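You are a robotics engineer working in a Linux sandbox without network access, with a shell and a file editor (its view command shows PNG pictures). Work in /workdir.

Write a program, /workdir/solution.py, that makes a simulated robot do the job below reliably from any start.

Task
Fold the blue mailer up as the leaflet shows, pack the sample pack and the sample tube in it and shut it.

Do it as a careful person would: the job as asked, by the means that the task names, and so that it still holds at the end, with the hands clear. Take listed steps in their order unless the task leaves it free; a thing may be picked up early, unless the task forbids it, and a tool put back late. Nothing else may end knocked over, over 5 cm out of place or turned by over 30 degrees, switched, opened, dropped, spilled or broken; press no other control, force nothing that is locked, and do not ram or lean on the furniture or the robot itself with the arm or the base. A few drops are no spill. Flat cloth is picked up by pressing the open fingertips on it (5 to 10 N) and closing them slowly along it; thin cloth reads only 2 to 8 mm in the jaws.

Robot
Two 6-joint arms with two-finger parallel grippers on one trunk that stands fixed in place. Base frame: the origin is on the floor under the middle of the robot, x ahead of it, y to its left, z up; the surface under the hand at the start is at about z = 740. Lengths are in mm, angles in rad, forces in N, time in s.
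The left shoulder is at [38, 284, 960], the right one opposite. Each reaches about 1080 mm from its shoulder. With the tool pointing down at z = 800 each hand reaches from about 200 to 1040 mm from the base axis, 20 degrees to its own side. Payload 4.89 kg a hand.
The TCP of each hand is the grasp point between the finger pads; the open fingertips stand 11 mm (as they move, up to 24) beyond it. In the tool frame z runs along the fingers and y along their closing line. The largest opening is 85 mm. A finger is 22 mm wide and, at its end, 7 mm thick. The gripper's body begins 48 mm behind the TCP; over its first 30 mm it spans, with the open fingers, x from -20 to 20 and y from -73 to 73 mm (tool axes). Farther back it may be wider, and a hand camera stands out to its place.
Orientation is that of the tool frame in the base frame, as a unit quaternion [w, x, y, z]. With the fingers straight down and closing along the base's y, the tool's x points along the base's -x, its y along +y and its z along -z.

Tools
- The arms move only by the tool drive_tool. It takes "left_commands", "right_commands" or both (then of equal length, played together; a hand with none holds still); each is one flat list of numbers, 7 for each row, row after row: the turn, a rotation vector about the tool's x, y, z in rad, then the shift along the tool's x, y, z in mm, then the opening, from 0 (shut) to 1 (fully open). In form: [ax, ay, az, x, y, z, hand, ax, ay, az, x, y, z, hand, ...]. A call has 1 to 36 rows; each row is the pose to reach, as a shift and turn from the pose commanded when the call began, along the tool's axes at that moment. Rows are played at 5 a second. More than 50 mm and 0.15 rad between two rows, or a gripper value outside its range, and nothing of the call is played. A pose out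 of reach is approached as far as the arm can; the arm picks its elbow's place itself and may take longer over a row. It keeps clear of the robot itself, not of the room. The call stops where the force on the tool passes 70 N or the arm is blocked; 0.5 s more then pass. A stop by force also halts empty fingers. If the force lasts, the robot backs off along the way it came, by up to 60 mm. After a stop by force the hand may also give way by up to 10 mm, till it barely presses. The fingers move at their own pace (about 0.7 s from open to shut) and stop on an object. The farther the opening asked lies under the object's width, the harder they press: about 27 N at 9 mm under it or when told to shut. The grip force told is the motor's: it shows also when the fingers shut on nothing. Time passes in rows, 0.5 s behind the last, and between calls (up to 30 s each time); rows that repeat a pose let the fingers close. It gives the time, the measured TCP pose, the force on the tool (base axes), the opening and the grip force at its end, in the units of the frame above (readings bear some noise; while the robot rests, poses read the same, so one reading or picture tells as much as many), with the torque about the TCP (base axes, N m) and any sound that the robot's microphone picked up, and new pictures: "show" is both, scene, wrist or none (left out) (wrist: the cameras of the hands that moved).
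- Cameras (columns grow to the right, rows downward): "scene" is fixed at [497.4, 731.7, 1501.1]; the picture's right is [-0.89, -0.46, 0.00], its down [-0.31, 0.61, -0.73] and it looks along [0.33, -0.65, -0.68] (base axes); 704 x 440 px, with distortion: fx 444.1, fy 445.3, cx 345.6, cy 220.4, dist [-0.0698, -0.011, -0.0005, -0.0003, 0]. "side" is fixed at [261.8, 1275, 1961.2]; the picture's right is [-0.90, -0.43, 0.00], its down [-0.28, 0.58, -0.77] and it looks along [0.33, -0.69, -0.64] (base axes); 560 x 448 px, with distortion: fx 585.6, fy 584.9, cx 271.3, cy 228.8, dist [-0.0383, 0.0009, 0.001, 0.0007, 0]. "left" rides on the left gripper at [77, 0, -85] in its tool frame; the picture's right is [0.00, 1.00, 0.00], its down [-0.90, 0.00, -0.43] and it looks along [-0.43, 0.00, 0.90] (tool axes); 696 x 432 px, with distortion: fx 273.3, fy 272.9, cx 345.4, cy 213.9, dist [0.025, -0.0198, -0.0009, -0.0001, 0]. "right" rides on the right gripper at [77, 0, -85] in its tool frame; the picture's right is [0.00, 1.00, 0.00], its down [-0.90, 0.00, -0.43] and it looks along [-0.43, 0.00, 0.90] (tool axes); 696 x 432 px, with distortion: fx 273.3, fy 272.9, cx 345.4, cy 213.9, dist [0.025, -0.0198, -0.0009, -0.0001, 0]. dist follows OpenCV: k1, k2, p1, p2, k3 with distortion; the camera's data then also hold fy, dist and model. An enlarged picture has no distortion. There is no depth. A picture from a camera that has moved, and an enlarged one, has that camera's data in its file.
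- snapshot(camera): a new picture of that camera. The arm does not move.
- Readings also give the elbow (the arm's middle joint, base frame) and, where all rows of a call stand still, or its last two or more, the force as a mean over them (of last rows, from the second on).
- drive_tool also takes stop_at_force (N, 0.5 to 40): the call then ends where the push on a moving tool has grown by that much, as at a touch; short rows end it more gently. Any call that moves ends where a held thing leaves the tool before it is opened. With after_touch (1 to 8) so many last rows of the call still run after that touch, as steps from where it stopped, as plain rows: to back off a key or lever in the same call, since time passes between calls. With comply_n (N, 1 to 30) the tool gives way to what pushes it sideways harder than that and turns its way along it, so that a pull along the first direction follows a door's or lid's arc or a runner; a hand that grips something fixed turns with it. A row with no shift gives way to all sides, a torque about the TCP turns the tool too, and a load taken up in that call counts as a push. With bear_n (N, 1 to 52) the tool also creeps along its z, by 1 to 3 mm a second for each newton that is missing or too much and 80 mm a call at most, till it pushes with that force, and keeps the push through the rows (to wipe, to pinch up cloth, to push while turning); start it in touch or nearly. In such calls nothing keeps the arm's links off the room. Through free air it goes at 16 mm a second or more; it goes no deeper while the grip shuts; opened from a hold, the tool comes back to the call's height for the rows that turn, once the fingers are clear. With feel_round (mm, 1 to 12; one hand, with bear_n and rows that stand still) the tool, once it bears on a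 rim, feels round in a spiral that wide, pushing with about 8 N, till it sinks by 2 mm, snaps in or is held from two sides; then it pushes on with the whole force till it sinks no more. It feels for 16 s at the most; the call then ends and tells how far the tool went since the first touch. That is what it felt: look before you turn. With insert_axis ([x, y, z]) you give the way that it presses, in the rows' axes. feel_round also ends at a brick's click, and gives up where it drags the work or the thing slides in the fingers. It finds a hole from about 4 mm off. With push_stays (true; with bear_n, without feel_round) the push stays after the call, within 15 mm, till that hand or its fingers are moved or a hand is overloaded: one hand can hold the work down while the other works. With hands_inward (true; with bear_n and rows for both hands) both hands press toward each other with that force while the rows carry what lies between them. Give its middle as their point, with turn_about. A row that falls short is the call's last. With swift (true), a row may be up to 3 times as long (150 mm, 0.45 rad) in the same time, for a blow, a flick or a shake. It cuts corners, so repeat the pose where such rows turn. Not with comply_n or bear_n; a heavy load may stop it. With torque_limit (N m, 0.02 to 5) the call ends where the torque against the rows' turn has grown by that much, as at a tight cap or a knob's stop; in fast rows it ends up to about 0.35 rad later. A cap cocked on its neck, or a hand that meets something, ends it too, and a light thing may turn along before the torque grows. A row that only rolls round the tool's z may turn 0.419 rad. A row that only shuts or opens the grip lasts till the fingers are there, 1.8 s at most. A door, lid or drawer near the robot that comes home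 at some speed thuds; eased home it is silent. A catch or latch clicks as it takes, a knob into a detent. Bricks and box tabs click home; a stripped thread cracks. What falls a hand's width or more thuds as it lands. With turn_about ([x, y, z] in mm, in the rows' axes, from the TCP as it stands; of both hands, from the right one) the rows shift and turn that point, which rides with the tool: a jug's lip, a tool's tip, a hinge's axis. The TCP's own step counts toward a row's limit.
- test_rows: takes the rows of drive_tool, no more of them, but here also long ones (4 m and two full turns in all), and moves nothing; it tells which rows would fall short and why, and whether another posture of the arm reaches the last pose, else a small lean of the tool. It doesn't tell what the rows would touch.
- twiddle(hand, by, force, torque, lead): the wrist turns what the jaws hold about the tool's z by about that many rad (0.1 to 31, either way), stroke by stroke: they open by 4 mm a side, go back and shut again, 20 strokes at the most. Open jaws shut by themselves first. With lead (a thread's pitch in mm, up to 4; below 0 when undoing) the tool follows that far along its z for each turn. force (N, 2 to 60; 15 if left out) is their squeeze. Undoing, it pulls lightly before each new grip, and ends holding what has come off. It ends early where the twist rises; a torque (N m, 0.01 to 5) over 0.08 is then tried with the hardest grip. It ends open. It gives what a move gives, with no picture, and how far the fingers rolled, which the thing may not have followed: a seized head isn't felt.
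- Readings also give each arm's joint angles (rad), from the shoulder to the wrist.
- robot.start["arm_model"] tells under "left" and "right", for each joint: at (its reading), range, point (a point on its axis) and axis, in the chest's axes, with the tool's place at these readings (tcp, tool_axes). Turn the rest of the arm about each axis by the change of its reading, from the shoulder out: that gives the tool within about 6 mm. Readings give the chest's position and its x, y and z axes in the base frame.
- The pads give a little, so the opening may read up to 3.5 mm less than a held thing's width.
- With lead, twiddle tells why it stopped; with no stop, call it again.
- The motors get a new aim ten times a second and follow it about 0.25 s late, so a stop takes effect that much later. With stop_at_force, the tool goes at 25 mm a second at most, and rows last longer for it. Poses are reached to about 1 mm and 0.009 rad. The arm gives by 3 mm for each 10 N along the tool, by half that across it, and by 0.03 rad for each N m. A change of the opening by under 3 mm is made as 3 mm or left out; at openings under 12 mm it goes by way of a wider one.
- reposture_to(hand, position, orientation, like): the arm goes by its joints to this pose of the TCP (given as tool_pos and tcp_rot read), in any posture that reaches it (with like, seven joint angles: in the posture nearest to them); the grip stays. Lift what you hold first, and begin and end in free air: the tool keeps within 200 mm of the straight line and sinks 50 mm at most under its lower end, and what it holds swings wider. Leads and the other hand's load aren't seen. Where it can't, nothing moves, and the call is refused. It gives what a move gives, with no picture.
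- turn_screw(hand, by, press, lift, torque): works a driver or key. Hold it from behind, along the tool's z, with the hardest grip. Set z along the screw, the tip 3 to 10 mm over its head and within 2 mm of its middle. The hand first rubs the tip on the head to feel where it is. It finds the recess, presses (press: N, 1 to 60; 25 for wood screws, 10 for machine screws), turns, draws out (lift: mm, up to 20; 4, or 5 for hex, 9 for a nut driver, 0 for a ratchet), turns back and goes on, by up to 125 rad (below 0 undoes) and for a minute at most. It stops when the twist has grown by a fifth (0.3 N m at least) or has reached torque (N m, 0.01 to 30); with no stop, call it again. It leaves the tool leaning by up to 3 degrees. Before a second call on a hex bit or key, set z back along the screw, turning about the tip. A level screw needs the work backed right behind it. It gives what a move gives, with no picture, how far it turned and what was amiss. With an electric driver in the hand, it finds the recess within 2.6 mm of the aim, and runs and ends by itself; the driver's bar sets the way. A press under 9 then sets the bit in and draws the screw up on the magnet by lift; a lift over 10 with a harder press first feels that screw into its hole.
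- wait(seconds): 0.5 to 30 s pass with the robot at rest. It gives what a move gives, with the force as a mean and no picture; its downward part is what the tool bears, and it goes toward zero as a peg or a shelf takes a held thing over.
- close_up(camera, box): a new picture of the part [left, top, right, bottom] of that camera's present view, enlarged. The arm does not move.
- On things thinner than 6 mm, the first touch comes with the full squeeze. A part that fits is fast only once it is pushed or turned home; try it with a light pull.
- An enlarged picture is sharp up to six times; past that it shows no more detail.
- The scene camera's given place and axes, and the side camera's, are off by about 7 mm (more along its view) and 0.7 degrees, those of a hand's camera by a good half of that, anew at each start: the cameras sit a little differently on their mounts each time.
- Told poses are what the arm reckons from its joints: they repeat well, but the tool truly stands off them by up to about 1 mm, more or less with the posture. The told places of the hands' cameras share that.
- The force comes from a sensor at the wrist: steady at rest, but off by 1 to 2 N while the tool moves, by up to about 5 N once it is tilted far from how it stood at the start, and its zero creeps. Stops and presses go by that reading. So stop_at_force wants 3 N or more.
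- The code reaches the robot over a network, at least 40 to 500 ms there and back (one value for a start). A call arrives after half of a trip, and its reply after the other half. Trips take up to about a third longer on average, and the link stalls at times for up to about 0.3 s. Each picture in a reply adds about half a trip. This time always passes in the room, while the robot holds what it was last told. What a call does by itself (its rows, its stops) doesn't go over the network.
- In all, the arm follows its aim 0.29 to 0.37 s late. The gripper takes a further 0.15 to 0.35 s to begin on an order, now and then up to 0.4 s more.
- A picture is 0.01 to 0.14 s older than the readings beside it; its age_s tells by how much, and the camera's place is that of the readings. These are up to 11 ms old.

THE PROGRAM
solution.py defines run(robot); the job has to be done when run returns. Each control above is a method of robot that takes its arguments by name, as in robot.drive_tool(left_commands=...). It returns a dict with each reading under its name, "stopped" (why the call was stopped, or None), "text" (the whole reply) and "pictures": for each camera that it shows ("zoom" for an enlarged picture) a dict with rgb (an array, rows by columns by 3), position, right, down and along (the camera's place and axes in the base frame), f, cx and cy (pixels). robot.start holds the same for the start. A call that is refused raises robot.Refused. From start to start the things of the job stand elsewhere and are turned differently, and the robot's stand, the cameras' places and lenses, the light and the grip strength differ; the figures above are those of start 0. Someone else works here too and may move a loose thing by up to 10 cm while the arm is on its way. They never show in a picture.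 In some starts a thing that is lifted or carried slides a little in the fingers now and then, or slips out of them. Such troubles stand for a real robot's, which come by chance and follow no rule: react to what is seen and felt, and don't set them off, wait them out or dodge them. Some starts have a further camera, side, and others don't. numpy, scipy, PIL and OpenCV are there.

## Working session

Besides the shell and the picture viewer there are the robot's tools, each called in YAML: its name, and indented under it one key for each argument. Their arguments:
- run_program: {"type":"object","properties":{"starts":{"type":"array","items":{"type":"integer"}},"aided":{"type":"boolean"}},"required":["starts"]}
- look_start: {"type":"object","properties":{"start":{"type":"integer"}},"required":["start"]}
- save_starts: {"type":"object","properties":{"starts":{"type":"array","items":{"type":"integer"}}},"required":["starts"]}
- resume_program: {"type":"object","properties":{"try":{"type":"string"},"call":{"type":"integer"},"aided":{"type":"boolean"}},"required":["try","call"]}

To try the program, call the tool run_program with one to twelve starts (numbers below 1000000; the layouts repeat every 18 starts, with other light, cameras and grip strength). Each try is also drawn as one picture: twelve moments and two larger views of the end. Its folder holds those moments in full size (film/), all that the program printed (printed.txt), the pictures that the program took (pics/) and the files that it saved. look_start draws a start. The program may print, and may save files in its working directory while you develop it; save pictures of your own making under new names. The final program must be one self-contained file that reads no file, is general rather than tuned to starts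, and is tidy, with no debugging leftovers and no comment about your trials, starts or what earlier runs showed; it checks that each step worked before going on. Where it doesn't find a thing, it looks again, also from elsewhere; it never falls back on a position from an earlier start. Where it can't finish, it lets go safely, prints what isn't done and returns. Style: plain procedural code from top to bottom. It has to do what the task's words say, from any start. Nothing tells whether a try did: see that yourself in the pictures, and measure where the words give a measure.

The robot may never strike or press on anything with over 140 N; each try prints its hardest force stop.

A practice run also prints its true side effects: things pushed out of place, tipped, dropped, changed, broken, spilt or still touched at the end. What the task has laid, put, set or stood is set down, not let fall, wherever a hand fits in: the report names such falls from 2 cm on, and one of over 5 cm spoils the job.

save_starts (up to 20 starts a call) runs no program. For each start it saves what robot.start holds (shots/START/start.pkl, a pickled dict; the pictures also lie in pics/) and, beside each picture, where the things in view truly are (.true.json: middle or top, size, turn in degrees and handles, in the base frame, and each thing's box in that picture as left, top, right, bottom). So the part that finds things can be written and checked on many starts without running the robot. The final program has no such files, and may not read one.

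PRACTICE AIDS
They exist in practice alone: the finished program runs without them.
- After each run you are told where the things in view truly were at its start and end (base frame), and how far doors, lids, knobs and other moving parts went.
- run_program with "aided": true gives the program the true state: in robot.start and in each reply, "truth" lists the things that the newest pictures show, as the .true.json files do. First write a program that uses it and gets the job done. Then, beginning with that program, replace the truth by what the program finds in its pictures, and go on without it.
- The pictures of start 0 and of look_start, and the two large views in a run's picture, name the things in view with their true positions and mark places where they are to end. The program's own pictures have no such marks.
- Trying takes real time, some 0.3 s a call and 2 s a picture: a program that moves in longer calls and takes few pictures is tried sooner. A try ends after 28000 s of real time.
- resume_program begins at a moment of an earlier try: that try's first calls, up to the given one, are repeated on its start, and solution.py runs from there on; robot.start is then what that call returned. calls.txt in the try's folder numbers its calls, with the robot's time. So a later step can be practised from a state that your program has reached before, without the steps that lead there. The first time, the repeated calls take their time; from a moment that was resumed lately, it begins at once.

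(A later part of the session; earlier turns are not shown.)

```bash
cd /workdir; ls; ls src; wc -l src/*.py
```

```text
__pycache__
a0.py
a1.py
a2.py
a3.py
a4.py
a5.py
cmd.pkl
kin.py
lib.py
m1.py
ms.py
mysim.py
pics
real.py
runs
shots
solution.py
src
start0
steps.py
t.py
tmp1.py
vis.py
vt.py
vt2.py
vt3.py
p1_head.py
p2_vision.py
p3_motion.py
p4_items.py
p5_steps.py
  146 src/p1_head.py
  230 src/p2_vision.py
  230 src/p3_motion.py
  155 src/p4_items.py
  431 src/p5_steps.py
 1192 total
```

```bash
cd /workdir; cat src/p1_head.py src/p2*.py
```

```text
"""Folds the blue mailer, packs the sample tube and the sample pack in it and shuts it.

The mailer's frame: u to its right, v toward its lid, z up from the table, origin under the middle of its base.
A side s is -1 (left) or +1 (right), for hands and for parts of the mailer alike. Angles are in degrees.
Card springs back to about half of what it was bent, so flaps that must stay up are bent well past upright.
"""
import re

import cv2
import numpy as np
from scipy.spatial import cKDTree
from scipy.spatial.transform import Rotation

HAND = {-1: 'left', 1: 'right'}
SIDES = (-1, 1)
TABLE = 740.0
UP = (0, 0, 1)
DOWN = (0, 0, -1)
FRONT = (0, -1, 0)
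CAMERA_ON_TOOL = (77, 0, -85)
CARRY = 16
EAR_UP = 60
BLANK_MIDDLE = (0, 62, 0)

# How far behind the table's edge the base lies: while the front wall overhangs it, and while the side flaps do.
FOLDING, OVERHANGING = 80, 20

# Fingertips in two opposite notches of the flat blank's outline cage it.
CORNER_PAIRS = [((-170.5, 70), (170.5, -70)), ((-170.5, -70), (170.5, 70)),
                ((-170.5, -70), (104.5, 245)), ((-104.5, 245), (170.5, -70))]

# For each thing to pack: its size; the size, depth and height of its coloured part; how high and how tightly it is
# gripped; and the fingertips' place and lean where it is let go in the box.
PACK, TUBE = 'sample pack', 'sample tube'
ITEMS = {TUBE: dict(length=136, width=26, colour=(120, 22), flanks=(3, 11), seen_at=12,
                    grip=4, squeeze=6, berth=(8, 33, 15), lean=25),
         PACK: dict(length=85, width=52, colour=(85, 52), flanks=(17, 17), seen_at=10,
                    grip=9, squeeze=5, berth=(20, -13, 24), lean=0)}

# What is known at the moment: the last reply, each hand's commanded pose, the mailer's pose and folds, and so on.
now = {}


class Failed(Exception):
    """A step did not do what it should."""


# ---------------------------------------------------------------- geometry

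def vec(*values):
    return np.array(values, float)


def unit(v):
    return np.asarray(v, float) / np.linalg.norm(v)


def cos_sin(degrees):
    return np.cos(np.radians(degrees)), np.sin(np.radians(degrees))


def wrap(degrees):
    return (degrees + 180) % 360 - 180


def turn(axis, degrees):
    return Rotation.from_rotvec(np.asarray(axis, float) * np.radians(degrees)).as_matrix()


def axes(z, x):
    """The rotation with this z axis and an x axis as near to x as can be."""
    z = unit(z)
    x = unit(x - z * (z @ x))
    return np.column_stack([x, np.cross(z, x), z])


def to_base(points, place=None):
    """From the mailer's frame, as it lies at place = (x, y, yaw), to the base frame."""
    x, y, yaw = now['place'] if place is None else place
    return np.asarray(points, float) @ turn(UP, yaw).T + (x, y, TABLE)


def to_mailer(points, place=None):
    x, y, yaw = now['place'] if place is None else place
    return (np.asarray(points, float) - (x, y, TABLE)) @ turn(UP, yaw)


def rectangle(u0, u1, v0, v1):
    return [(u0, v0), (u1, v0), (u1, v1), (u0, v1)]


def make_panels():
    """The flat blank: for each panel its parent, a point of its crease, the way it leads off, and its outline."""
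    ear = [(100, 64.5), (154, 65), (158, 68), (158, 106), (135, 120), (100, 122)]
    wing = [(92, 126), (102, 127), (112, 133), (127, 149), (146, 180), (146, 217), (92, 237)]
    half_tuck = [(87.5, 244), (87.5, 281), (84.8, 291), (77.5, 298.3), (67.5, 301)]
    table = [('base', None, (0, 0), (0, 0), rectangle(-103.2, 103.2, -61.4, 61.4)),
             ('front wall', 'base', (0, -61.4), (0, -1), rectangle(-100.5, 100.5, -124.4, -61.4)),
             ('back wall', 'base', (0, 61.4), (0, 1), rectangle(-100.5, 100.5, 61.4, 124.4)),
             ('lid', 'back wall', (0, 124.4), (0, 1), rectangle(-92, 92, 124.4, 244)),
             ('tuck', 'lid', (0, 244), (0, 1), half_tuck + [(-u, v) for u, v in half_tuck[::-1]])]
    for s in SIDES:
        side = HAND[s] + ' '
        for name, parent, crease, outline in (
                ('front ear', 'front wall', 100, [(u, -v) for u, v in ear]),
                ('back ear', 'back wall', 100, ear),
                ('wing', 'lid', 92, wing),
                ('outer wall', 'base', 103.2, rectangle(103.2, 166.4, -62, 62)),
                ('wall top', side + 'outer wall', 166.4, rectangle(166.4, 173, -58, 58)),
                ('inner wall', side + 'wall top', 173, [(173, -58), (235, -55), (235, 55), (173, 58)])):
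            table.append((side + name, parent, (s * crease, 0), (s, 0), [(s * u, v) for u, v in outline]))
    panels = {}
    for name, parent, pivot, way, outline in table:
        corners = np.array(outline, float)
        along = np.roll(corners, -1, 0) - corners
        normals = along[:, ::-1] * (1, -1) / np.linalg.norm(along, axis=1)[:, None]
        normals *= np.sign(((corners - corners.mean(0)) * normals).sum(1))[:, None]
        rim = [(*(a + d * f), *n) for a, d, n in zip(corners, along, normals)
               for count in [int(np.linalg.norm(d) / 6)] for f in (np.arange(count) + 0.5) / max(count, 1)]
        panels[name] = dict(parent=parent, pivot=vec(*pivot, 0), axis=vec(way[1], -way[0], 0),
                            corners=corners, normals=normals, rim=np.array(rim))
    for name, panel in panels.items():
        beyond = panel['rim'][:, :2] + 0.3 * panel['rim'][:, 2:]
        joined = [covers(other, beyond) for key, other in panels.items() if name == other['parent'] or key == panel['parent']]
        panel['cut'] = ~np.any(joined, 0)
    return panels


def covers(panel, points):
    """Which of these points of the flat blank lie on the panel."""
    return (points @ panel['normals'].T <= (panel['corners'] * panel['normals']).sum(1) + 0.6).all(1)


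def panel_poses(place, folds):
    """For each panel the rotation and shift that take its flat coordinates to the base frame."""
    poses = {'base': (turn(UP, place[2]), vec(place[0], place[1], TABLE + 1.5))}
    for name, panel in PANELS.items():
        if panel['parent']:
            rotation, origin = poses[panel['parent']]
            folded = rotation @ turn(panel['axis'], folds[name])
            poses[name] = (folded, origin + (rotation - folded) @ panel['pivot'])
    return poses


PANELS = make_panels()
CREASES = [name for name in PANELS if name != 'base']


# ---------------------------------------------------------------- seeing

def make_view(side, picture):
    """A hand camera's picture with its colour maps."""
    red, green, blue = cv2.GaussianBlur(picture['rgb'].astype(np.float32), (0, 0), 0.6).transpose(2, 0, 1)
    purity = np.where(blue > green, (blue - red) / (blue + red + 20), 0)
    dark = (np.maximum(np.maximum(red, green), blue) < 52) & (green - red < 14) & (purity < 0.4)
    maps = {'purity': purity, 'blueness': blue - (red + green) / 2, 'dark': dark,
            'grey': np.minimum(np.minimum(red, green), blue),
            PACK: (green - blue > 0.35 * green + 15) & (red > 0.95 * green) & (red < 1.5 * green),
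            TUBE: (red - green > 0.11 * red + 6) & (green - blue < 0.9 * (red - green)) & (blue < 1.1 * green + 5)}
    return dict(picture, side=side, **{name: values.astype(np.float32) for name, values in maps.items()})


def camera(view, mount=None):
    """The camera's place and axes (columns: right, down, along), corrected for how it sits on its mount."""
    mount = now['mount'][view['side']] if mount is None else mount
    told = np.column_stack([view['right'], view['down'], view['along']])
    return view['position'] + told @ mount[:3], told @ turn(mount[3:], 1)


def project(view, points, mount=None):
    position, rotation = camera(view, mount)
    local = (points - position) @ rotation
    depth = np.maximum(local[..., 2], 1e-3)
    x, y = local[..., 0] / depth, local[..., 1] / depth
    k1, k2, p1, p2, k3 = view.get('dist') or (0, 0, 0, 0, 0)
    r2 = np.minimum(x * x + y * y, 2.5)
    scale = 1 + r2 * (k1 + r2 * (k2 + r2 * k3))
    x, y = x * scale + 2 * p1 * x * y + p2 * (r2 + 2 * x * x), y * scale + p1 * (r2 + 2 * y * y) + 2 * p2 * x * y
    return np.clip(np.stack([view['f'] * x + view['cx'], view.get('fy', view['f']) * y + view['cy']], -1), -9e3, 9e3)


def read(view, layer, pixels):
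    """A colour map's values at a 2-D array of pixels; outside the picture all counts as dark."""
    return cv2.remap(view[layer], pixels.astype(np.float32), None, cv2.INTER_LINEAR, borderValue=float(layer == 'dark'))


def hidden_by(poses, eye, points):
    """For the ray to each point and each panel: the share of the way at which they meet (inf if they don't)."""
    shares = []
    for name, (rotation, origin) in poses.items():
        start, way = (eye - origin) @ rotation, (points - eye) @ rotation
        share = -start[2] / np.where(np.abs(way[:, 2]) < 1e-9, 1e-9, way[:, 2])
        hit = (share > 0) & covers(PANELS[name], start[:2] + share[:, None] * way[:, :2])
        shares.append(np.where(hit, share, np.inf))
    return np.array(shares)


def visible_edges(view, poses, mount=None):
    """Points where the blue should end in this view: on the outline, and on cut edges that face the camera.

    Gives their panels' numbers, their flat coordinates, their places and a step outward from each.
    """
    eye = camera(view, mount)[0]
    parts = []
    for number, (name, (rotation, origin)) in enumerate(poses.items()):
        rim = PANELS[name]['rim']
        facing = unit(eye - origin - rotation[:, :2] @ rim[:, :2].mean(0)) @ rotation[:, 2]
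        flat = np.column_stack([rim[:, :2], np.full(len(rim), 1.5 * np.sign(facing))])
        parts.append((np.full(len(rim), number), flat, flat @ rotation.T + origin, rim[:, 2:] @ rotation[:, :2].T,
                      np.cross(rim[:, 2:] @ rotation[:, :2].T, rotation[:, 2]), PANELS[name]['cut'],
                      np.full(len(rim), abs(facing) > 0.15)))
    number, flat, points, outward, tangent, cut, broad = (np.concatenate(part) for part in zip(*parts))
    ray = (points - eye) / np.linalg.norm(points - eye, axis=1)[:, None]
    step = np.cross(ray, tangent)
    step *= (np.sign((step * outward).sum(1)) / (np.linalg.norm(step, axis=1) + 1e-9))[:, None]
    on_outline = np.all([np.isinf(hidden_by(poses, eye, points + far * step)).all(0) for far in (2.2, 5)], 0)
    in_front = (hidden_by(poses, eye, points) > 0.995).all(0) & (hidden_by(poses, eye, points + 3 * step) > 1.03).all(0)
    keep = broad & (on_outline | (cut & in_front & ((outward * ray).sum(1) < -0.35)))
    return number[keep], flat[keep], points[keep], step[keep]


def match_edges(view, points, step, reach, mount=None):
    """Looks across each edge, reach pixels to either side, for the nearest place where the blue ends.

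    Gives the pixels found, the directions looked along, whether one was found and whether one could have been.
    """
    pixels = project(view, points, mount)
    across = project(view, points + step, mount) - pixels
    across /= np.linalg.norm(across, axis=1)[:, None] + 1e-9
    offsets = np.arange(-reach - 3, reach + 3.1, 0.5)
    lines = pixels[:, None] + offsets[:, None] * across[:, None]
    blueness, purity, dark = (read(view, layer, lines) for layer in ('blueness', 'purity', 'dark'))
    at = np.arange(6, len(offsets) - 6)
    before, fall, after = (blueness[:, at + k - 1] - blueness[:, at + k + 1] for k in (-1, 0, 1))
    beyond = np.min([purity[:, at + k] for k in range(1, 6)], 0)
    good = ((fall > 7) & (fall >= before) & (fall > after) & (purity[:, at - 5] > 0.27)
            & (beyond < 0.6 * purity[:, at - 5]) & (dark[:, at + 6] < 0.5))
    best = np.argmin(np.where(good, np.abs(offsets[at]), np.inf), 1)
    pick = np.arange(len(pixels)), best
    fine = 0.25 * (after[pick] - before[pick]) / np.maximum(2 * fall[pick] - before[pick] - after[pick], 1e-6)
    found = pixels + (offsets[at][best] + fine)[:, None] * across
    middle = len(offsets) // 2
    return found, across, good[pick], dark[:, middle - 6:middle + 7].max(1) < 0.5


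def support(views, place, folds, only=None, reach=2):
    """How many edge points of the model (or of some of its panels) the pictures bear out, and how many they could."""
    poses = panel_poses(place, folds)
    seen = total = 0
    for view in views:
        number, _, points, step = visible_edges(view, poses)
        keep = np.isin(number, [i for i, name in enumerate(poses) if only is None or name in only])
        if keep.any():
            _, _, found, free = match_edges(view, points[keep], step[keep], reach)
            seen, total = seen + (found & free).sum(), total + free.sum()
    return seen, total


def fit(views, place, folds, mount_play=0.0):
    """Moves the model, its folds and (with mount_play) the cameras till its edges lie on those in the pictures."""
    def unpack(x):
        return panel_poses(x[:3], dict(zip(CREASES, x[3:-12]))), {-1: x[-12:-6], 1: x[-6:]}

    def misses(x):
        poses, mounts = unpack(x)
        rotations, origins = (np.array(part) for part in zip(*poses.values()))
        return np.concatenate([((project(view, np.einsum('nij,nj->ni', rotations[number], flat) + origins[number],
                                         mounts[view['side']]) - found) * across).sum(1)
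                               for view, number, flat, found, across in matches])

    prior = np.r_[place, [folds[name] for name in CREASES], now['mount'][-1], now['mount'][1]]
    play = np.r_[30, 30, 10, [now['play'][name] for name in CREASES], np.tile([4, 4, 4, 0.4, 0.4, 0.4], 2) * mount_play]
    free = np.flatnonzero(play)
    x = prior.copy()
    for reach in (14, 9, 6, 4, 3, 2):
        poses, mounts = unpack(x)
        matches = []
        for view in views:
            number, flat, points, step = visible_edges(view, poses, mounts[view['side']])
            if len(points):
                found, across, ok, _ = match_edges(view, points, step, reach, mounts[view['side']])
                matches.append((view, number[ok], flat[ok], found[ok], across[ok]))
        if sum(len(match[1]) for match in matches) < 20:
            break
        miss = misses(x)
        slopes = np.column_stack([(misses(x + 0.01 * np.eye(len(x))[i]) - miss) / 0.01 for i in free])
        change = np.zeros(len(free))
        for _ in range(5):
            weight = 0.5 / (1 + ((miss + slopes @ change) / (0.3 * reach)) ** 2)
            change = -np.linalg.solve(slopes.T * weight @ slopes + np.diag(play[free] ** -2.0),
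                                      slopes.T * weight @ miss + (x - prior)[free] / play[free] ** 2)
        x[free] += change
    return x[:3], dict(zip(CREASES, x[3:-12])), unpack(x)[1]


def search(views, place, folds, shift, swing):
    """The rough pose, within shift mm and swing degrees of place, at which the model covers the blue best."""
    poses = panel_poses((0, 0, 0), folds)
    inside, rims = [], []
    for name, (rotation, origin) in poses.items():
        rim = PANELS[name]['rim'][::4]
        inside.append((rim[:, :2] - 3 * rim[:, 2:]) @ rotation[:, :2].T + origin)
        rims.append((rim[:, :2] + 14 * rim[:, 2:]) @ rotation[:, :2].T + origin)
    inside, rims = np.concatenate(inside), np.concatenate(rims)
    steps = np.arange(-shift, shift + 1, 14)
    shifts = np.array([(place[0] + dx, place[1] + dy, 0) for dx in steps for dy in steps])
    best = (-np.inf, place)
    for yaw in place[2] + np.arange(-swing, swing + 1, 7.5):
        score = np.zeros(len(shifts))
        spin = turn(UP, yaw)
        for view in views:
            eye = (camera(view)[0] - (place[0], place[1], 0)) @ spin
            outside = rims[np.isinf(hidden_by(poses, eye, rims)).all(0)]
            for points, sign in ((inside, 1), (outside, -1)):
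                pixels = project(view, shifts[:, None] + points @ spin.T)
                is_blue = read(view, 'purity', pixels) > 0.27
                score += sign * ((2 * is_blue - 1) * (1 - read(view, 'dark', pixels))).sum(1)
        if score.max() > best[0]:
            best = (score.max(), vec(*shifts[score.argmax(), :2], wrap(yaw)))
    return best[1]


def carried_by(crease):
    carried = [crease]
    for name in CREASES:
        if PANELS[name]['parent'] in carried:
            carried.append(name)
    return carried


def scan(views, place, folds, crease):
    """The angle of one crease that the pictures bear out best."""
    angles = np.arange(-9, 118, 3.0)
    counts = np.array([support(views, place, {**folds, crease: angle}, carried_by(crease), 4) for angle in angles])
    return angles[np.argmax(1.5 * counts[:, 0] - 0.5 * counts[:, 1] - 0.03 * np.abs(angles - folds[crease]))]


def ground(centre, span, spacing, height):
    """A level square grid of points about a centre, at a height over the table."""
    steps = np.arange(-span, span + 0.1, spacing)
    return np.dstack([*np.meshgrid(centre[0] + steps, centre[1] + steps), np.full((len(steps),) * 2, TABLE + height)])


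def find_edge(views):
    """The x of the table's near edge, from cameras that stand over the table; None if it is not seen."""
    points = ground((640, 0), 330, 1, 0)[::6, 180:480]
    found = []
    for view in views:
        pixels = project(view, points)
        grey = read(view, 'grey', pixels)
        unseen = (read(view, 'purity', pixels) > 0.27) | (pixels < 0).any(2) | (pixels > view['rgb'].shape[1::-1]).any(2)
        rise = np.where(cv2.dilate(unseen.astype(np.uint8), np.ones((1, 15)))[:, 2:-2], 0, grey[:, 4:] - grey[:, :-4])
        found.extend(points[0, 2 + rise.argmax(1), 0][rise.max(1) > 35])
    found = np.array(found)
    agreeing = max((found[np.abs(found - x) < 3] for x in found), key=len, default=[])
    return agreeing.mean() if len(agreeing) >= 30 else None


def find_item(views, name, centre, span, lifted=0):
    """Where the pack or the tube is, as (x, y, yaw), within span of centre; None if it is not seen whole."""
    item = ITEMS[name]
    points = ground(centre, span, 1.5, lifted + item['seen_at'])
    sightings = []
    for view in views:
        mask = (read(view, name, project(view, points)) > 0.5).astype(np.uint8)
        mask = cv2.morphologyEx(cv2.morphologyEx(mask, cv2.MORPH_CLOSE, np.ones((9, 9))), cv2.MORPH_OPEN, np.ones((3, 3)))
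        for outline in cv2.findContours(mask, cv2.RETR_EXTERNAL, cv2.CHAIN_APPROX_NONE)[0]:
            (x, y), (length, width), yaw = cv2.minAreaRect(points[outline[:, 0, 1], outline[:, 0, 0], :2].astype(np.float32))
            if width > length:
                length, width, yaw = width, length, yaw + 90
            ray = (vec(x, y, points[0, 0, 2]) - camera(view)[0]) @ turn(UP, yaw)
            slant = np.abs(ray[:2] / ray[2])
            excess = vec(length, width) - item['colour'] - item['flanks'] * slant
            if abs(excess[0]) < 11 and -11 < excess[1] < (45 if lifted else 11):
                sightings.append((np.linalg.norm(ray), x, y, yaw))
    return vec(*min(sightings)[1:]) if sightings else None
```

```bash
cd /workdir; cat src/p3_motion.py src/p4_items.py
```

```text
# ---------------------------------------------------------------- moving
# A hand's pose is (position, rotation, opening) in the base frame.

def finger_length(opening):
    """How far the fingertips stand beyond the TCP."""
    return np.sqrt(57.5 ** 2 - (opening / 2 - 5.7) ** 2) - 33


def tips_at(point, z=DOWN, x=FRONT, opening=0, facing=None, back=0, place=None):
    """The pose that has the fingertips at a point, with these tool axes, all in the mailer's frame.

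    With facing, it is the fingers' side that faces this way, back mm behind their end, that touches the point.
    """
    place = now['place'] if place is None else place
    rotation = axes(z, x)
    point = point + (back - finger_length(opening)) * rotation[:, 2]
    if facing is not None:
        across = np.abs(facing @ rotation)
        point = point - vec(*facing) * (11 * across[0] + (opening / 2 + (6.5 if back < 7 else 12.5)) * across[1])
    return to_base(point, place), turn(UP, place[2]) @ rotation, opening


def shifted(pose, du=0, dv=0, dz=0):
    return pose[0] + turn(UP, now['place'][2]) @ (du, dv, dz), pose[1], pose[2]


def lifted(s, height=160):
    """The hand's present pose, raised to at least this height over the table."""
    return shifted(now['pose'][s], dz=max(0, TABLE + height - now['pose'][s][0][2]))


def viewpoint(eye, target):
    """The pose at which a hand's camera looks from eye to target, both in the mailer's frame."""
    along = unit(vec(*target) - eye)
    below = axes(along, DOWN)[:, 0]
    rotation = turn(UP, now['place'][2]) @ axes(along + 0.24 * below, below)
    return to_base(eye) - rotation @ CAMERA_ON_TOOL, rotation, 85


def shoulder(s):
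    return vec(60, -420 * s, 960)


def spare_reach(s, pose):
    """By how much the arm could stretch further at this pose."""
    z = pose[1][:, 2]
    wrist = pose[0] - 242 * z - shoulder(s)
    heading = np.arctan2(wrist[1], wrist[0]) - s * np.arcsin(134 / np.hypot(*wrist[:2]))
    ahead = vec(np.cos(heading), np.sin(heading), 0)
    wrist = wrist - 100 * unit(np.cross(z, np.cross(UP, ahead)))
    return 817 - np.hypot(wrist @ ahead, wrist[2])


def within_reach(s, pose):
    """The pose, drawn in toward the shoulder as far as the arm needs."""
    while spare_reach(s, pose) < 8:
        pose = (pose[0] + 4 * unit((shoulder(s) - pose[0]) * (1, 1, 0)), *pose[1:])
    return pose


def note(reply):
    now['reply'] = reply
    now['clicks'] += sum(line.count('click') for line in reply['text'].splitlines() if 'heard' in line)


def reading(s, name):
    return now['reply'][f'{HAND[s]}_{name}']


def adopt_measured_poses():
    for s in SIDES:
        rotation = Rotation.from_quat(np.roll(reading(s, 'tcp_rot'), -1)).as_matrix()
        now['pose'][s] = (vec(*reading(s, 'tool_pos')), rotation, now['pose'][s][2])


def as_row(start, pose):
    """A pose as drive_tool takes it: the turn and shift from start along its axes, and the opening."""
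    return [*Rotation.from_matrix(start[1].T @ pose[1]).as_rotvec(), *((pose[0] - start[0]) @ start[1]), pose[2] / 85]


def split_into_rows(paths, step, swing):
    longest = max(map(len, paths.values()))
    paths = {s: [now['pose'][s], *path, *path[-1:] * (longest - len(path))] for s, path in paths.items()}
    rows = []
    for i in range(longest):
        legs = {s: vec(*as_row(path[i], path[i + 1])) for s, path in paths.items()}
        count = int(max(max(np.linalg.norm(leg[:3]) / swing, np.linalg.norm(leg[3:6]) / step) for leg in legs.values())) + 1
        for share in np.arange(1, count + 1) / count:
            rows.append({s: (path[i][0] + share * (path[i + 1][0] - path[i][0]),
                             path[i][1] @ Rotation.from_rotvec(share * legs[s][:3]).as_matrix(), path[i + 1][2])
                         for s, path in paths.items()})
    return rows


def move(paths, step=40, swing=0.14, show='none', **options):
    """Takes each hand through its list of poses, in step. Gives whether a touch ended the move early."""
    rows, restarts = split_into_rows(paths, step, swing), 0
    while rows:
        batch, before = rows[:36], dict(now['pose'])
        commands = {HAND[s] + '_commands': [float(value) for row in batch for value in as_row(before[s], row[s])]
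                    for s in batch[0]}
        note(now['robot'].drive_tool(show=show if len(rows) <= 36 else 'none', **commands, **options))
        now['pose'].update(batch[-1])
        stopped = now['reply']['stopped']
        if 'out of reach' in now['reply']['text']:
            adopt_measured_poses()
            raise Failed('a pose is out of reach')
        if not stopped:
            rows = rows[36:]
            continue
        row = re.search(r'row (\d+)', stopped)
        done = min(int(row[1]), len(batch)) - 1 if row else len(batch) - 1
        now['pose'].update(batch[done])
        adopt_measured_poses()
        if 'held thing' in stopped and restarts < 6:
            # Card that slides off the fingers stops the arms as a lost load would; a true loss shows in the grip.
            rows = split_into_rows({s: [row.get(s, before[s]) for row in rows[done:]] for s in SIDES}, 49, 0.148)
            restarts += 1
        elif 'stop_at_force' in options:
            return True
        else:
            raise Failed('the arm was stopped: ' + stopped)
    return False


def set_opening(s, opening):
    move({s: [(*now['pose'][s][:2], opening)] * 2})


def wait(seconds):
    note(now['robot'].wait(seconds=seconds))


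def hold_down(s, pose, other_path):
    """Presses the mailer on the table with one hand's fingertips, while the other hand goes along its path."""
    move({s: [shifted(pose, dz=130), shifted(pose, dz=12)], -s: other_path})
    move({s: [shifted(pose, dz=-7)]}, step=8)
    if reading(s, 'wrist_force')[2] < 4:
        raise Failed('the hand does not bear on the mailer')


def on_card(u, v, opening, z=DOWN, x=FRONT):
    return tips_at((u, v, 3), z, x, opening, facing=DOWN)


def back_off():
    """Lets go of whatever is pinched and draws both hands back along their fingers."""
    for s in SIDES:
        position, rotation, opening = now['pose'][s]
        if position[2] < TABLE + 260:
            set_opening(s, min(85, reading(s, 'opening') + 16))
            move({s: [(position - 90 * rotation[:, 2], *now['pose'][s][1:])]}, step=20)


# ---------------------------------------------------------------- looking

def hand_views():
    return [make_view(s, now['reply']['pictures'][HAND[s]]) for s in SIDES if HAND[s] in now['reply']['pictures']]


def measure(views, expected):
    """Fits the model to the pictures, with the named creases at any angle. Gives whether they bear it out."""
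    for name in expected:
        now['play'].update({**dict.fromkeys(carried_by(name), 3), name: 6})
    for shift, swing in ((0, 0), (42, 30), (126, 60)):
        place, folds = now['place'], {**now['folds'], **expected}
        if shift:
            place = search(views, place, folds, shift, swing)
        place = fit(views, place, folds)[0]
        for name in expected:
            folds[name] = scan(views, place, folds, name)
        for _ in range(2):
            place, folds, _ = fit(views, place, folds)
        seen, total = support(views, place, folds)
        if seen > max(0.7 * total, 150):
            now.update(place=place, folds=folds, views=views)
            return True
    return False


def look(expected=None):
    """Takes the hands to where they see the mailer, and measures how it lies and how far it is folded."""
    expected = now['unsure'] = now['unsure'] if expected is None else expected
    for u, v, z in ((230, -170, 310), (260, -80, 340), (190, -220, 360)):
        move({s: [lifted(s), viewpoint((s * u, v, z), (0, 10, 40))] for s in SIDES}, show='wrist')
        if measure(hand_views(), expected):
            now['unsure'] = {}
            return
    raise Failed('the mailer cannot be made out in the pictures')


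def from_above(x, y, z=340, opening=85):
    return vec(x, y, TABLE + z), axes(DOWN, (-1, 0, 0)), opening


def survey():
    """Finds the blank and the table's edge, and learns from the blank how the hand cameras sit on their mounts."""
    for x, y in ((600, 200), (680, 260), (560, 330)):
        move({s: [lifted(s, 300), from_above(x, -s * y)] for s in SIDES}, show='wrist')
        views = hand_views()
        place = fit(views, search(views, (x + 180, 0, 0), now['folds'], 252, 180), now['folds'])[0]
        seen, total = support(views, place, now['folds'], reach=5)
        if seen > max(0.7 * total, 150):
            break
    else:
        raise Failed('the mailer is not found')
    now['place'] = vec(*to_base(BLANK_MIDDLE, place)[:2], -90)
    for u, v, z in ((240, -170, 330), (290, 30, 340)):
        move({s: [within_reach(s, viewpoint((s * u, v, z), (0, 0, 0)))] for s in SIDES}, show='wrist')
        views += hand_views()
    for _ in range(2):
        place, _, now['mount'] = fit(views, place, now['folds'], mount_play=1)
    now.update(place=place, views=views, edge=find_edge(views[-2:]) or find_edge(views))
    seen, total = support(views, place, now['folds'])
    if seen < 0.8 * total or now['edge'] is None:
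        raise Failed('the mailer or the edge of the table cannot be made out')


def look_for(name):
    """Finds the pack or the tube on the table: in the newest pictures, or else from above, here and there."""
    spot = find_item(now['views'], name, (now['edge'] + 250, 0), 640)
    for x, y in ((60, 340), (170, 440), (170, 230), (0, 520)):
        if spot is None:
            move({s: [lifted(s, 320), from_above(now['edge'] + x, -s * y)] for s in SIDES}, show='wrist')
            spot = find_item(hand_views(), name, (now['edge'] + 250, 0), 700)
    if spot is None:
        raise Failed(f'the {name} is not found')
    return spot


# ---------------------------------------------------------------- handling the pack and the tube

def grasp_pose(s, name, spot, height, opening):
    """The pose with the jaws across a thing and their lowest corner at a height; it leans if the thing lies far off."""
    along = vec(*cos_sin(spot[2]), 0)
    along *= 1 if along @ (-1, -s, 0) > 0 else -1
    outward = unit((vec(*spot[:2], 0) - shoulder(s)) * (1, 1, 0))
    for lean in np.arange(0, 1.3, 0.1):
        rotation = axes(DOWN + lean * (outward + along * (along @ outward)) / 2, along)
        position = vec(*spot[:2], TABLE) - finger_length(ITEMS[name]['width']) * rotation[:, 2]
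        if spare_reach(s, (position + (0, 0, 45), rotation)) > 8:
            break
    corner = np.abs(rotation[2, :2]) @ (11, opening / 2 + 6.5)
    return within_reach(s, (position + (0, 0, height + corner), rotation, opening))


def holds(s, name):
    return abs(reading(s, 'opening') - ITEMS[name]['width']) < 4.5 and reading(s, 'grasp_force') > 5


def pick_up(name, spot):
    """Grips a thing and lifts it a little, following it if it has been moved. Gives the hand and where the thing lay."""
    item = ITEMS[name]
    s, wide = (1 if spot[1] < 0 else -1), item['width'] + 28
    above = grasp_pose(s, name, spot, 130, wide)
    move({s: [lifted(s, 300), within_reach(s, shifted(above, dz=150))]})
    for _ in range(8):
        for height in (130, 32):
            move({s: [grasp_pose(s, name, spot, height, wide)]}, show='wrist')
            seen = find_item(hand_views(), name, spot, 210)
            if seen is None:
                break
            steady = np.linalg.norm((seen - spot)[:2]) < 8 and abs(wrap(2 * (seen - spot)[2])) < 12
            spot = seen
            if not steady:
                break
        else:
            move({s: [grasp_pose(s, name, spot, item['grip'], wide)]}, stop_at_force=8)
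            if now['pose'][s][0][2] < grasp_pose(s, name, spot, item['grip'] + 4, wide)[0][2]:
                move({s: [grasp_pose(s, name, spot, item['grip'], item['width'] - item['squeeze'])] * 3})
                wait(0.5)
                if holds(s, name):
                    now['held'] = s
                    move({s: [shifted(now['pose'][s], dz=CARRY)]}, step=12)
                if holds(s, name):
                    return s, spot
                now['held'] = None
                set_opening(s, wide)
        move({s: [within_reach(s, shifted(now['pose'][s], dz=max(0, above[0][2] - now['pose'][s][0][2])))]})
        if seen is None and height == 130:
            raise Failed(f'the {name} is no longer where it was')
    raise Failed(f'the {name} could not be gripped')


def set_down(s):
    """Lowers what the hand holds till it touches, lets go and lifts the hand."""
    move({s: [shifted(now['pose'][s], dz=TABLE + 14 - now['pose'][s][0][2])]}, step=4, stop_at_force=3)
    set_opening(s, min(85, reading(s, 'opening') + 16))
    now['held'] = None
    move({s: [within_reach(s, lifted(s))]})


def footprint(name, spot, margin=0):
    half = vec(ITEMS[name]['length'], ITEMS[name]['width']) / 2 + margin
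    return to_base([(a * half[0], b * half[1], 0) for a in np.linspace(-1, 1, 7) for b in (-1, 0, 1)], spot)


def free_spot(name, spot, taken):
    """The nearest place on bare table, well within reach, that keeps clear of the taken points; None if there is none."""
    s = 1 if spot[1] < 0 else -1
    spots = [vec(now['edge'] + x, -s * y, spot[2]) for x in range(110, 320, 20) for y in range(240, 440, 20)]
    for candidate in sorted(spots, key=lambda candidate: np.linalg.norm(candidate - spot)):
        around = footprint(name, candidate, 25)[None]
        bare = np.max([read(view, 'grey', project(view, around)) for view in now['views']], 0).min() > 70
        in_reach = np.linalg.norm(candidate[:2] - shoulder(s)[:2]) < 860
        if bare and in_reach and taken.query(footprint(name, candidate)[:, :2])[0].min() > 45:
            return candidate
    return None


def carry_aside(s, name, spot, target):
    position, rotation, opening = now['pose'][s]
    move({s: [(position + (*(target - spot)[:2], 0), rotation, opening)]}, step=20)
    if not holds(s, name):
        now['held'] = None
        raise Failed(f'the {name} slipped out of the fingers')
    set_down(s)


def swept_points(places):
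    """The ground that the blank and the hands round it cover at these places, for nearest-point queries."""
    outline = np.concatenate([panel['rim'][::2, :2] for panel in PANELS.values()] + [np.reshape(CORNER_PAIRS, (-1, 2)) * 1.1])
    hands = [(s * u, v) for s in SIDES for v in range(-120, 181, 15) for u in range(150, 270 - abs(v) // 2, 15)]
    points = [to_base(np.pad(outline, ((0, 0), (0, 1))), place) for place in places]
    return cKDTree(np.concatenate(points + [to_base(np.pad(hands, ((0, 0), (0, 1))), places[-1])])[:, :2])


def clear_the_way(name):
    """Moves the pack or the tube aside if it lies where the blank is to be slid and folded."""
    places = [now['place']]
    while not lies_at(places[-1], FOLDING) and len(places) < 400:
        places += plan_slide(places[-1])[1]
    taken = swept_points(places)
    spot = look_for(name)
    if taken.query(footprint(name, spot)[:, :2])[0].min() > 18 or free_spot(name, spot, taken) is None:
        return
    s, spot = pick_up(name, spot)
    target = free_spot(name, spot, taken)
    carry_aside(s, name, spot, spot if target is None else target)
    look()


def in_box(name):
    floor = np.dstack([*np.meshgrid(np.arange(-92, 93, 2), np.arange(-56, 57, 2)), np.full((57, 93), 15)])
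    area = max(4 * read(view, name, project(view, to_base(floor))).sum() for view in now['views'])
    return area > 0.2 * np.prod(ITEMS[name]['colour'])


def pack(name):
    """Lays the tube along the back wall, or the pack in front of it."""
    if in_box(name):
        return
    item = ITEMS[name]
    s, spot = pick_up(name, look_for(name))
    if now['pose'][s][1][2, 2] > -0.9999:
        nearer = spot + (*(130 * unit((shoulder(s)[:2] - spot[:2]))), 0)
        carry_aside(s, name, spot, nearer)
        s, spot = pick_up(name, nearer)
    grip = now['pose'][s][2]
    u, v, z = item['berth']

    def over(u, v, z, lean=0, opening=grip):
        return tips_at((u, v, z), (0, *vec(*cos_sin(lean))[::-1] * (1, -1)), (s, 0, 0), opening)

    low = item['grip'] + CARRY
    move({s: [over(s * max(abs(to_mailer(now['pose'][s][0])[0]), 230), -10, low), over(s * 215, -30, low)]}, step=25, show='wrist')
    seen = find_item(hand_views(), name, now['pose'][s][0], 150, lifted=CARRY)
    u = -s * u - (0 if seen is None else np.clip(to_mailer((*seen[:2], 0))[0] - s * 215, -25, 25))
    way_in = [(s * 215, -42, 86), (s * 90, -46, 86), (u, -30, 86), (u, (v - 20) / 2, 62, item['lean']), (u, v, z + 16, item['lean'])]
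    for points in (way_in[:1], way_in[1:], []):
        if not holds(s, name):
            now['held'] = None
            raise Failed(f'the {name} slipped out of the fingers')
        if points:
            move({s: [over(*point) for point in points]}, step=25)
    move({s: [over(u, v, z, item['lean'])]}, step=4, stop_at_force=4)
    set_opening(s, item['width'] + 7)
    now['held'] = None
    move({s: [over(*point[:3], *point[3:] or [0], item['width'] + 7) for point in way_in[:1:-1]]
          + [over(s * 40, -60, 190, 0, item['width'] + 7)]}, step=25)
    look()
    if not in_box(name):
        raise Failed(f'the {name} is not seen in the box')
```

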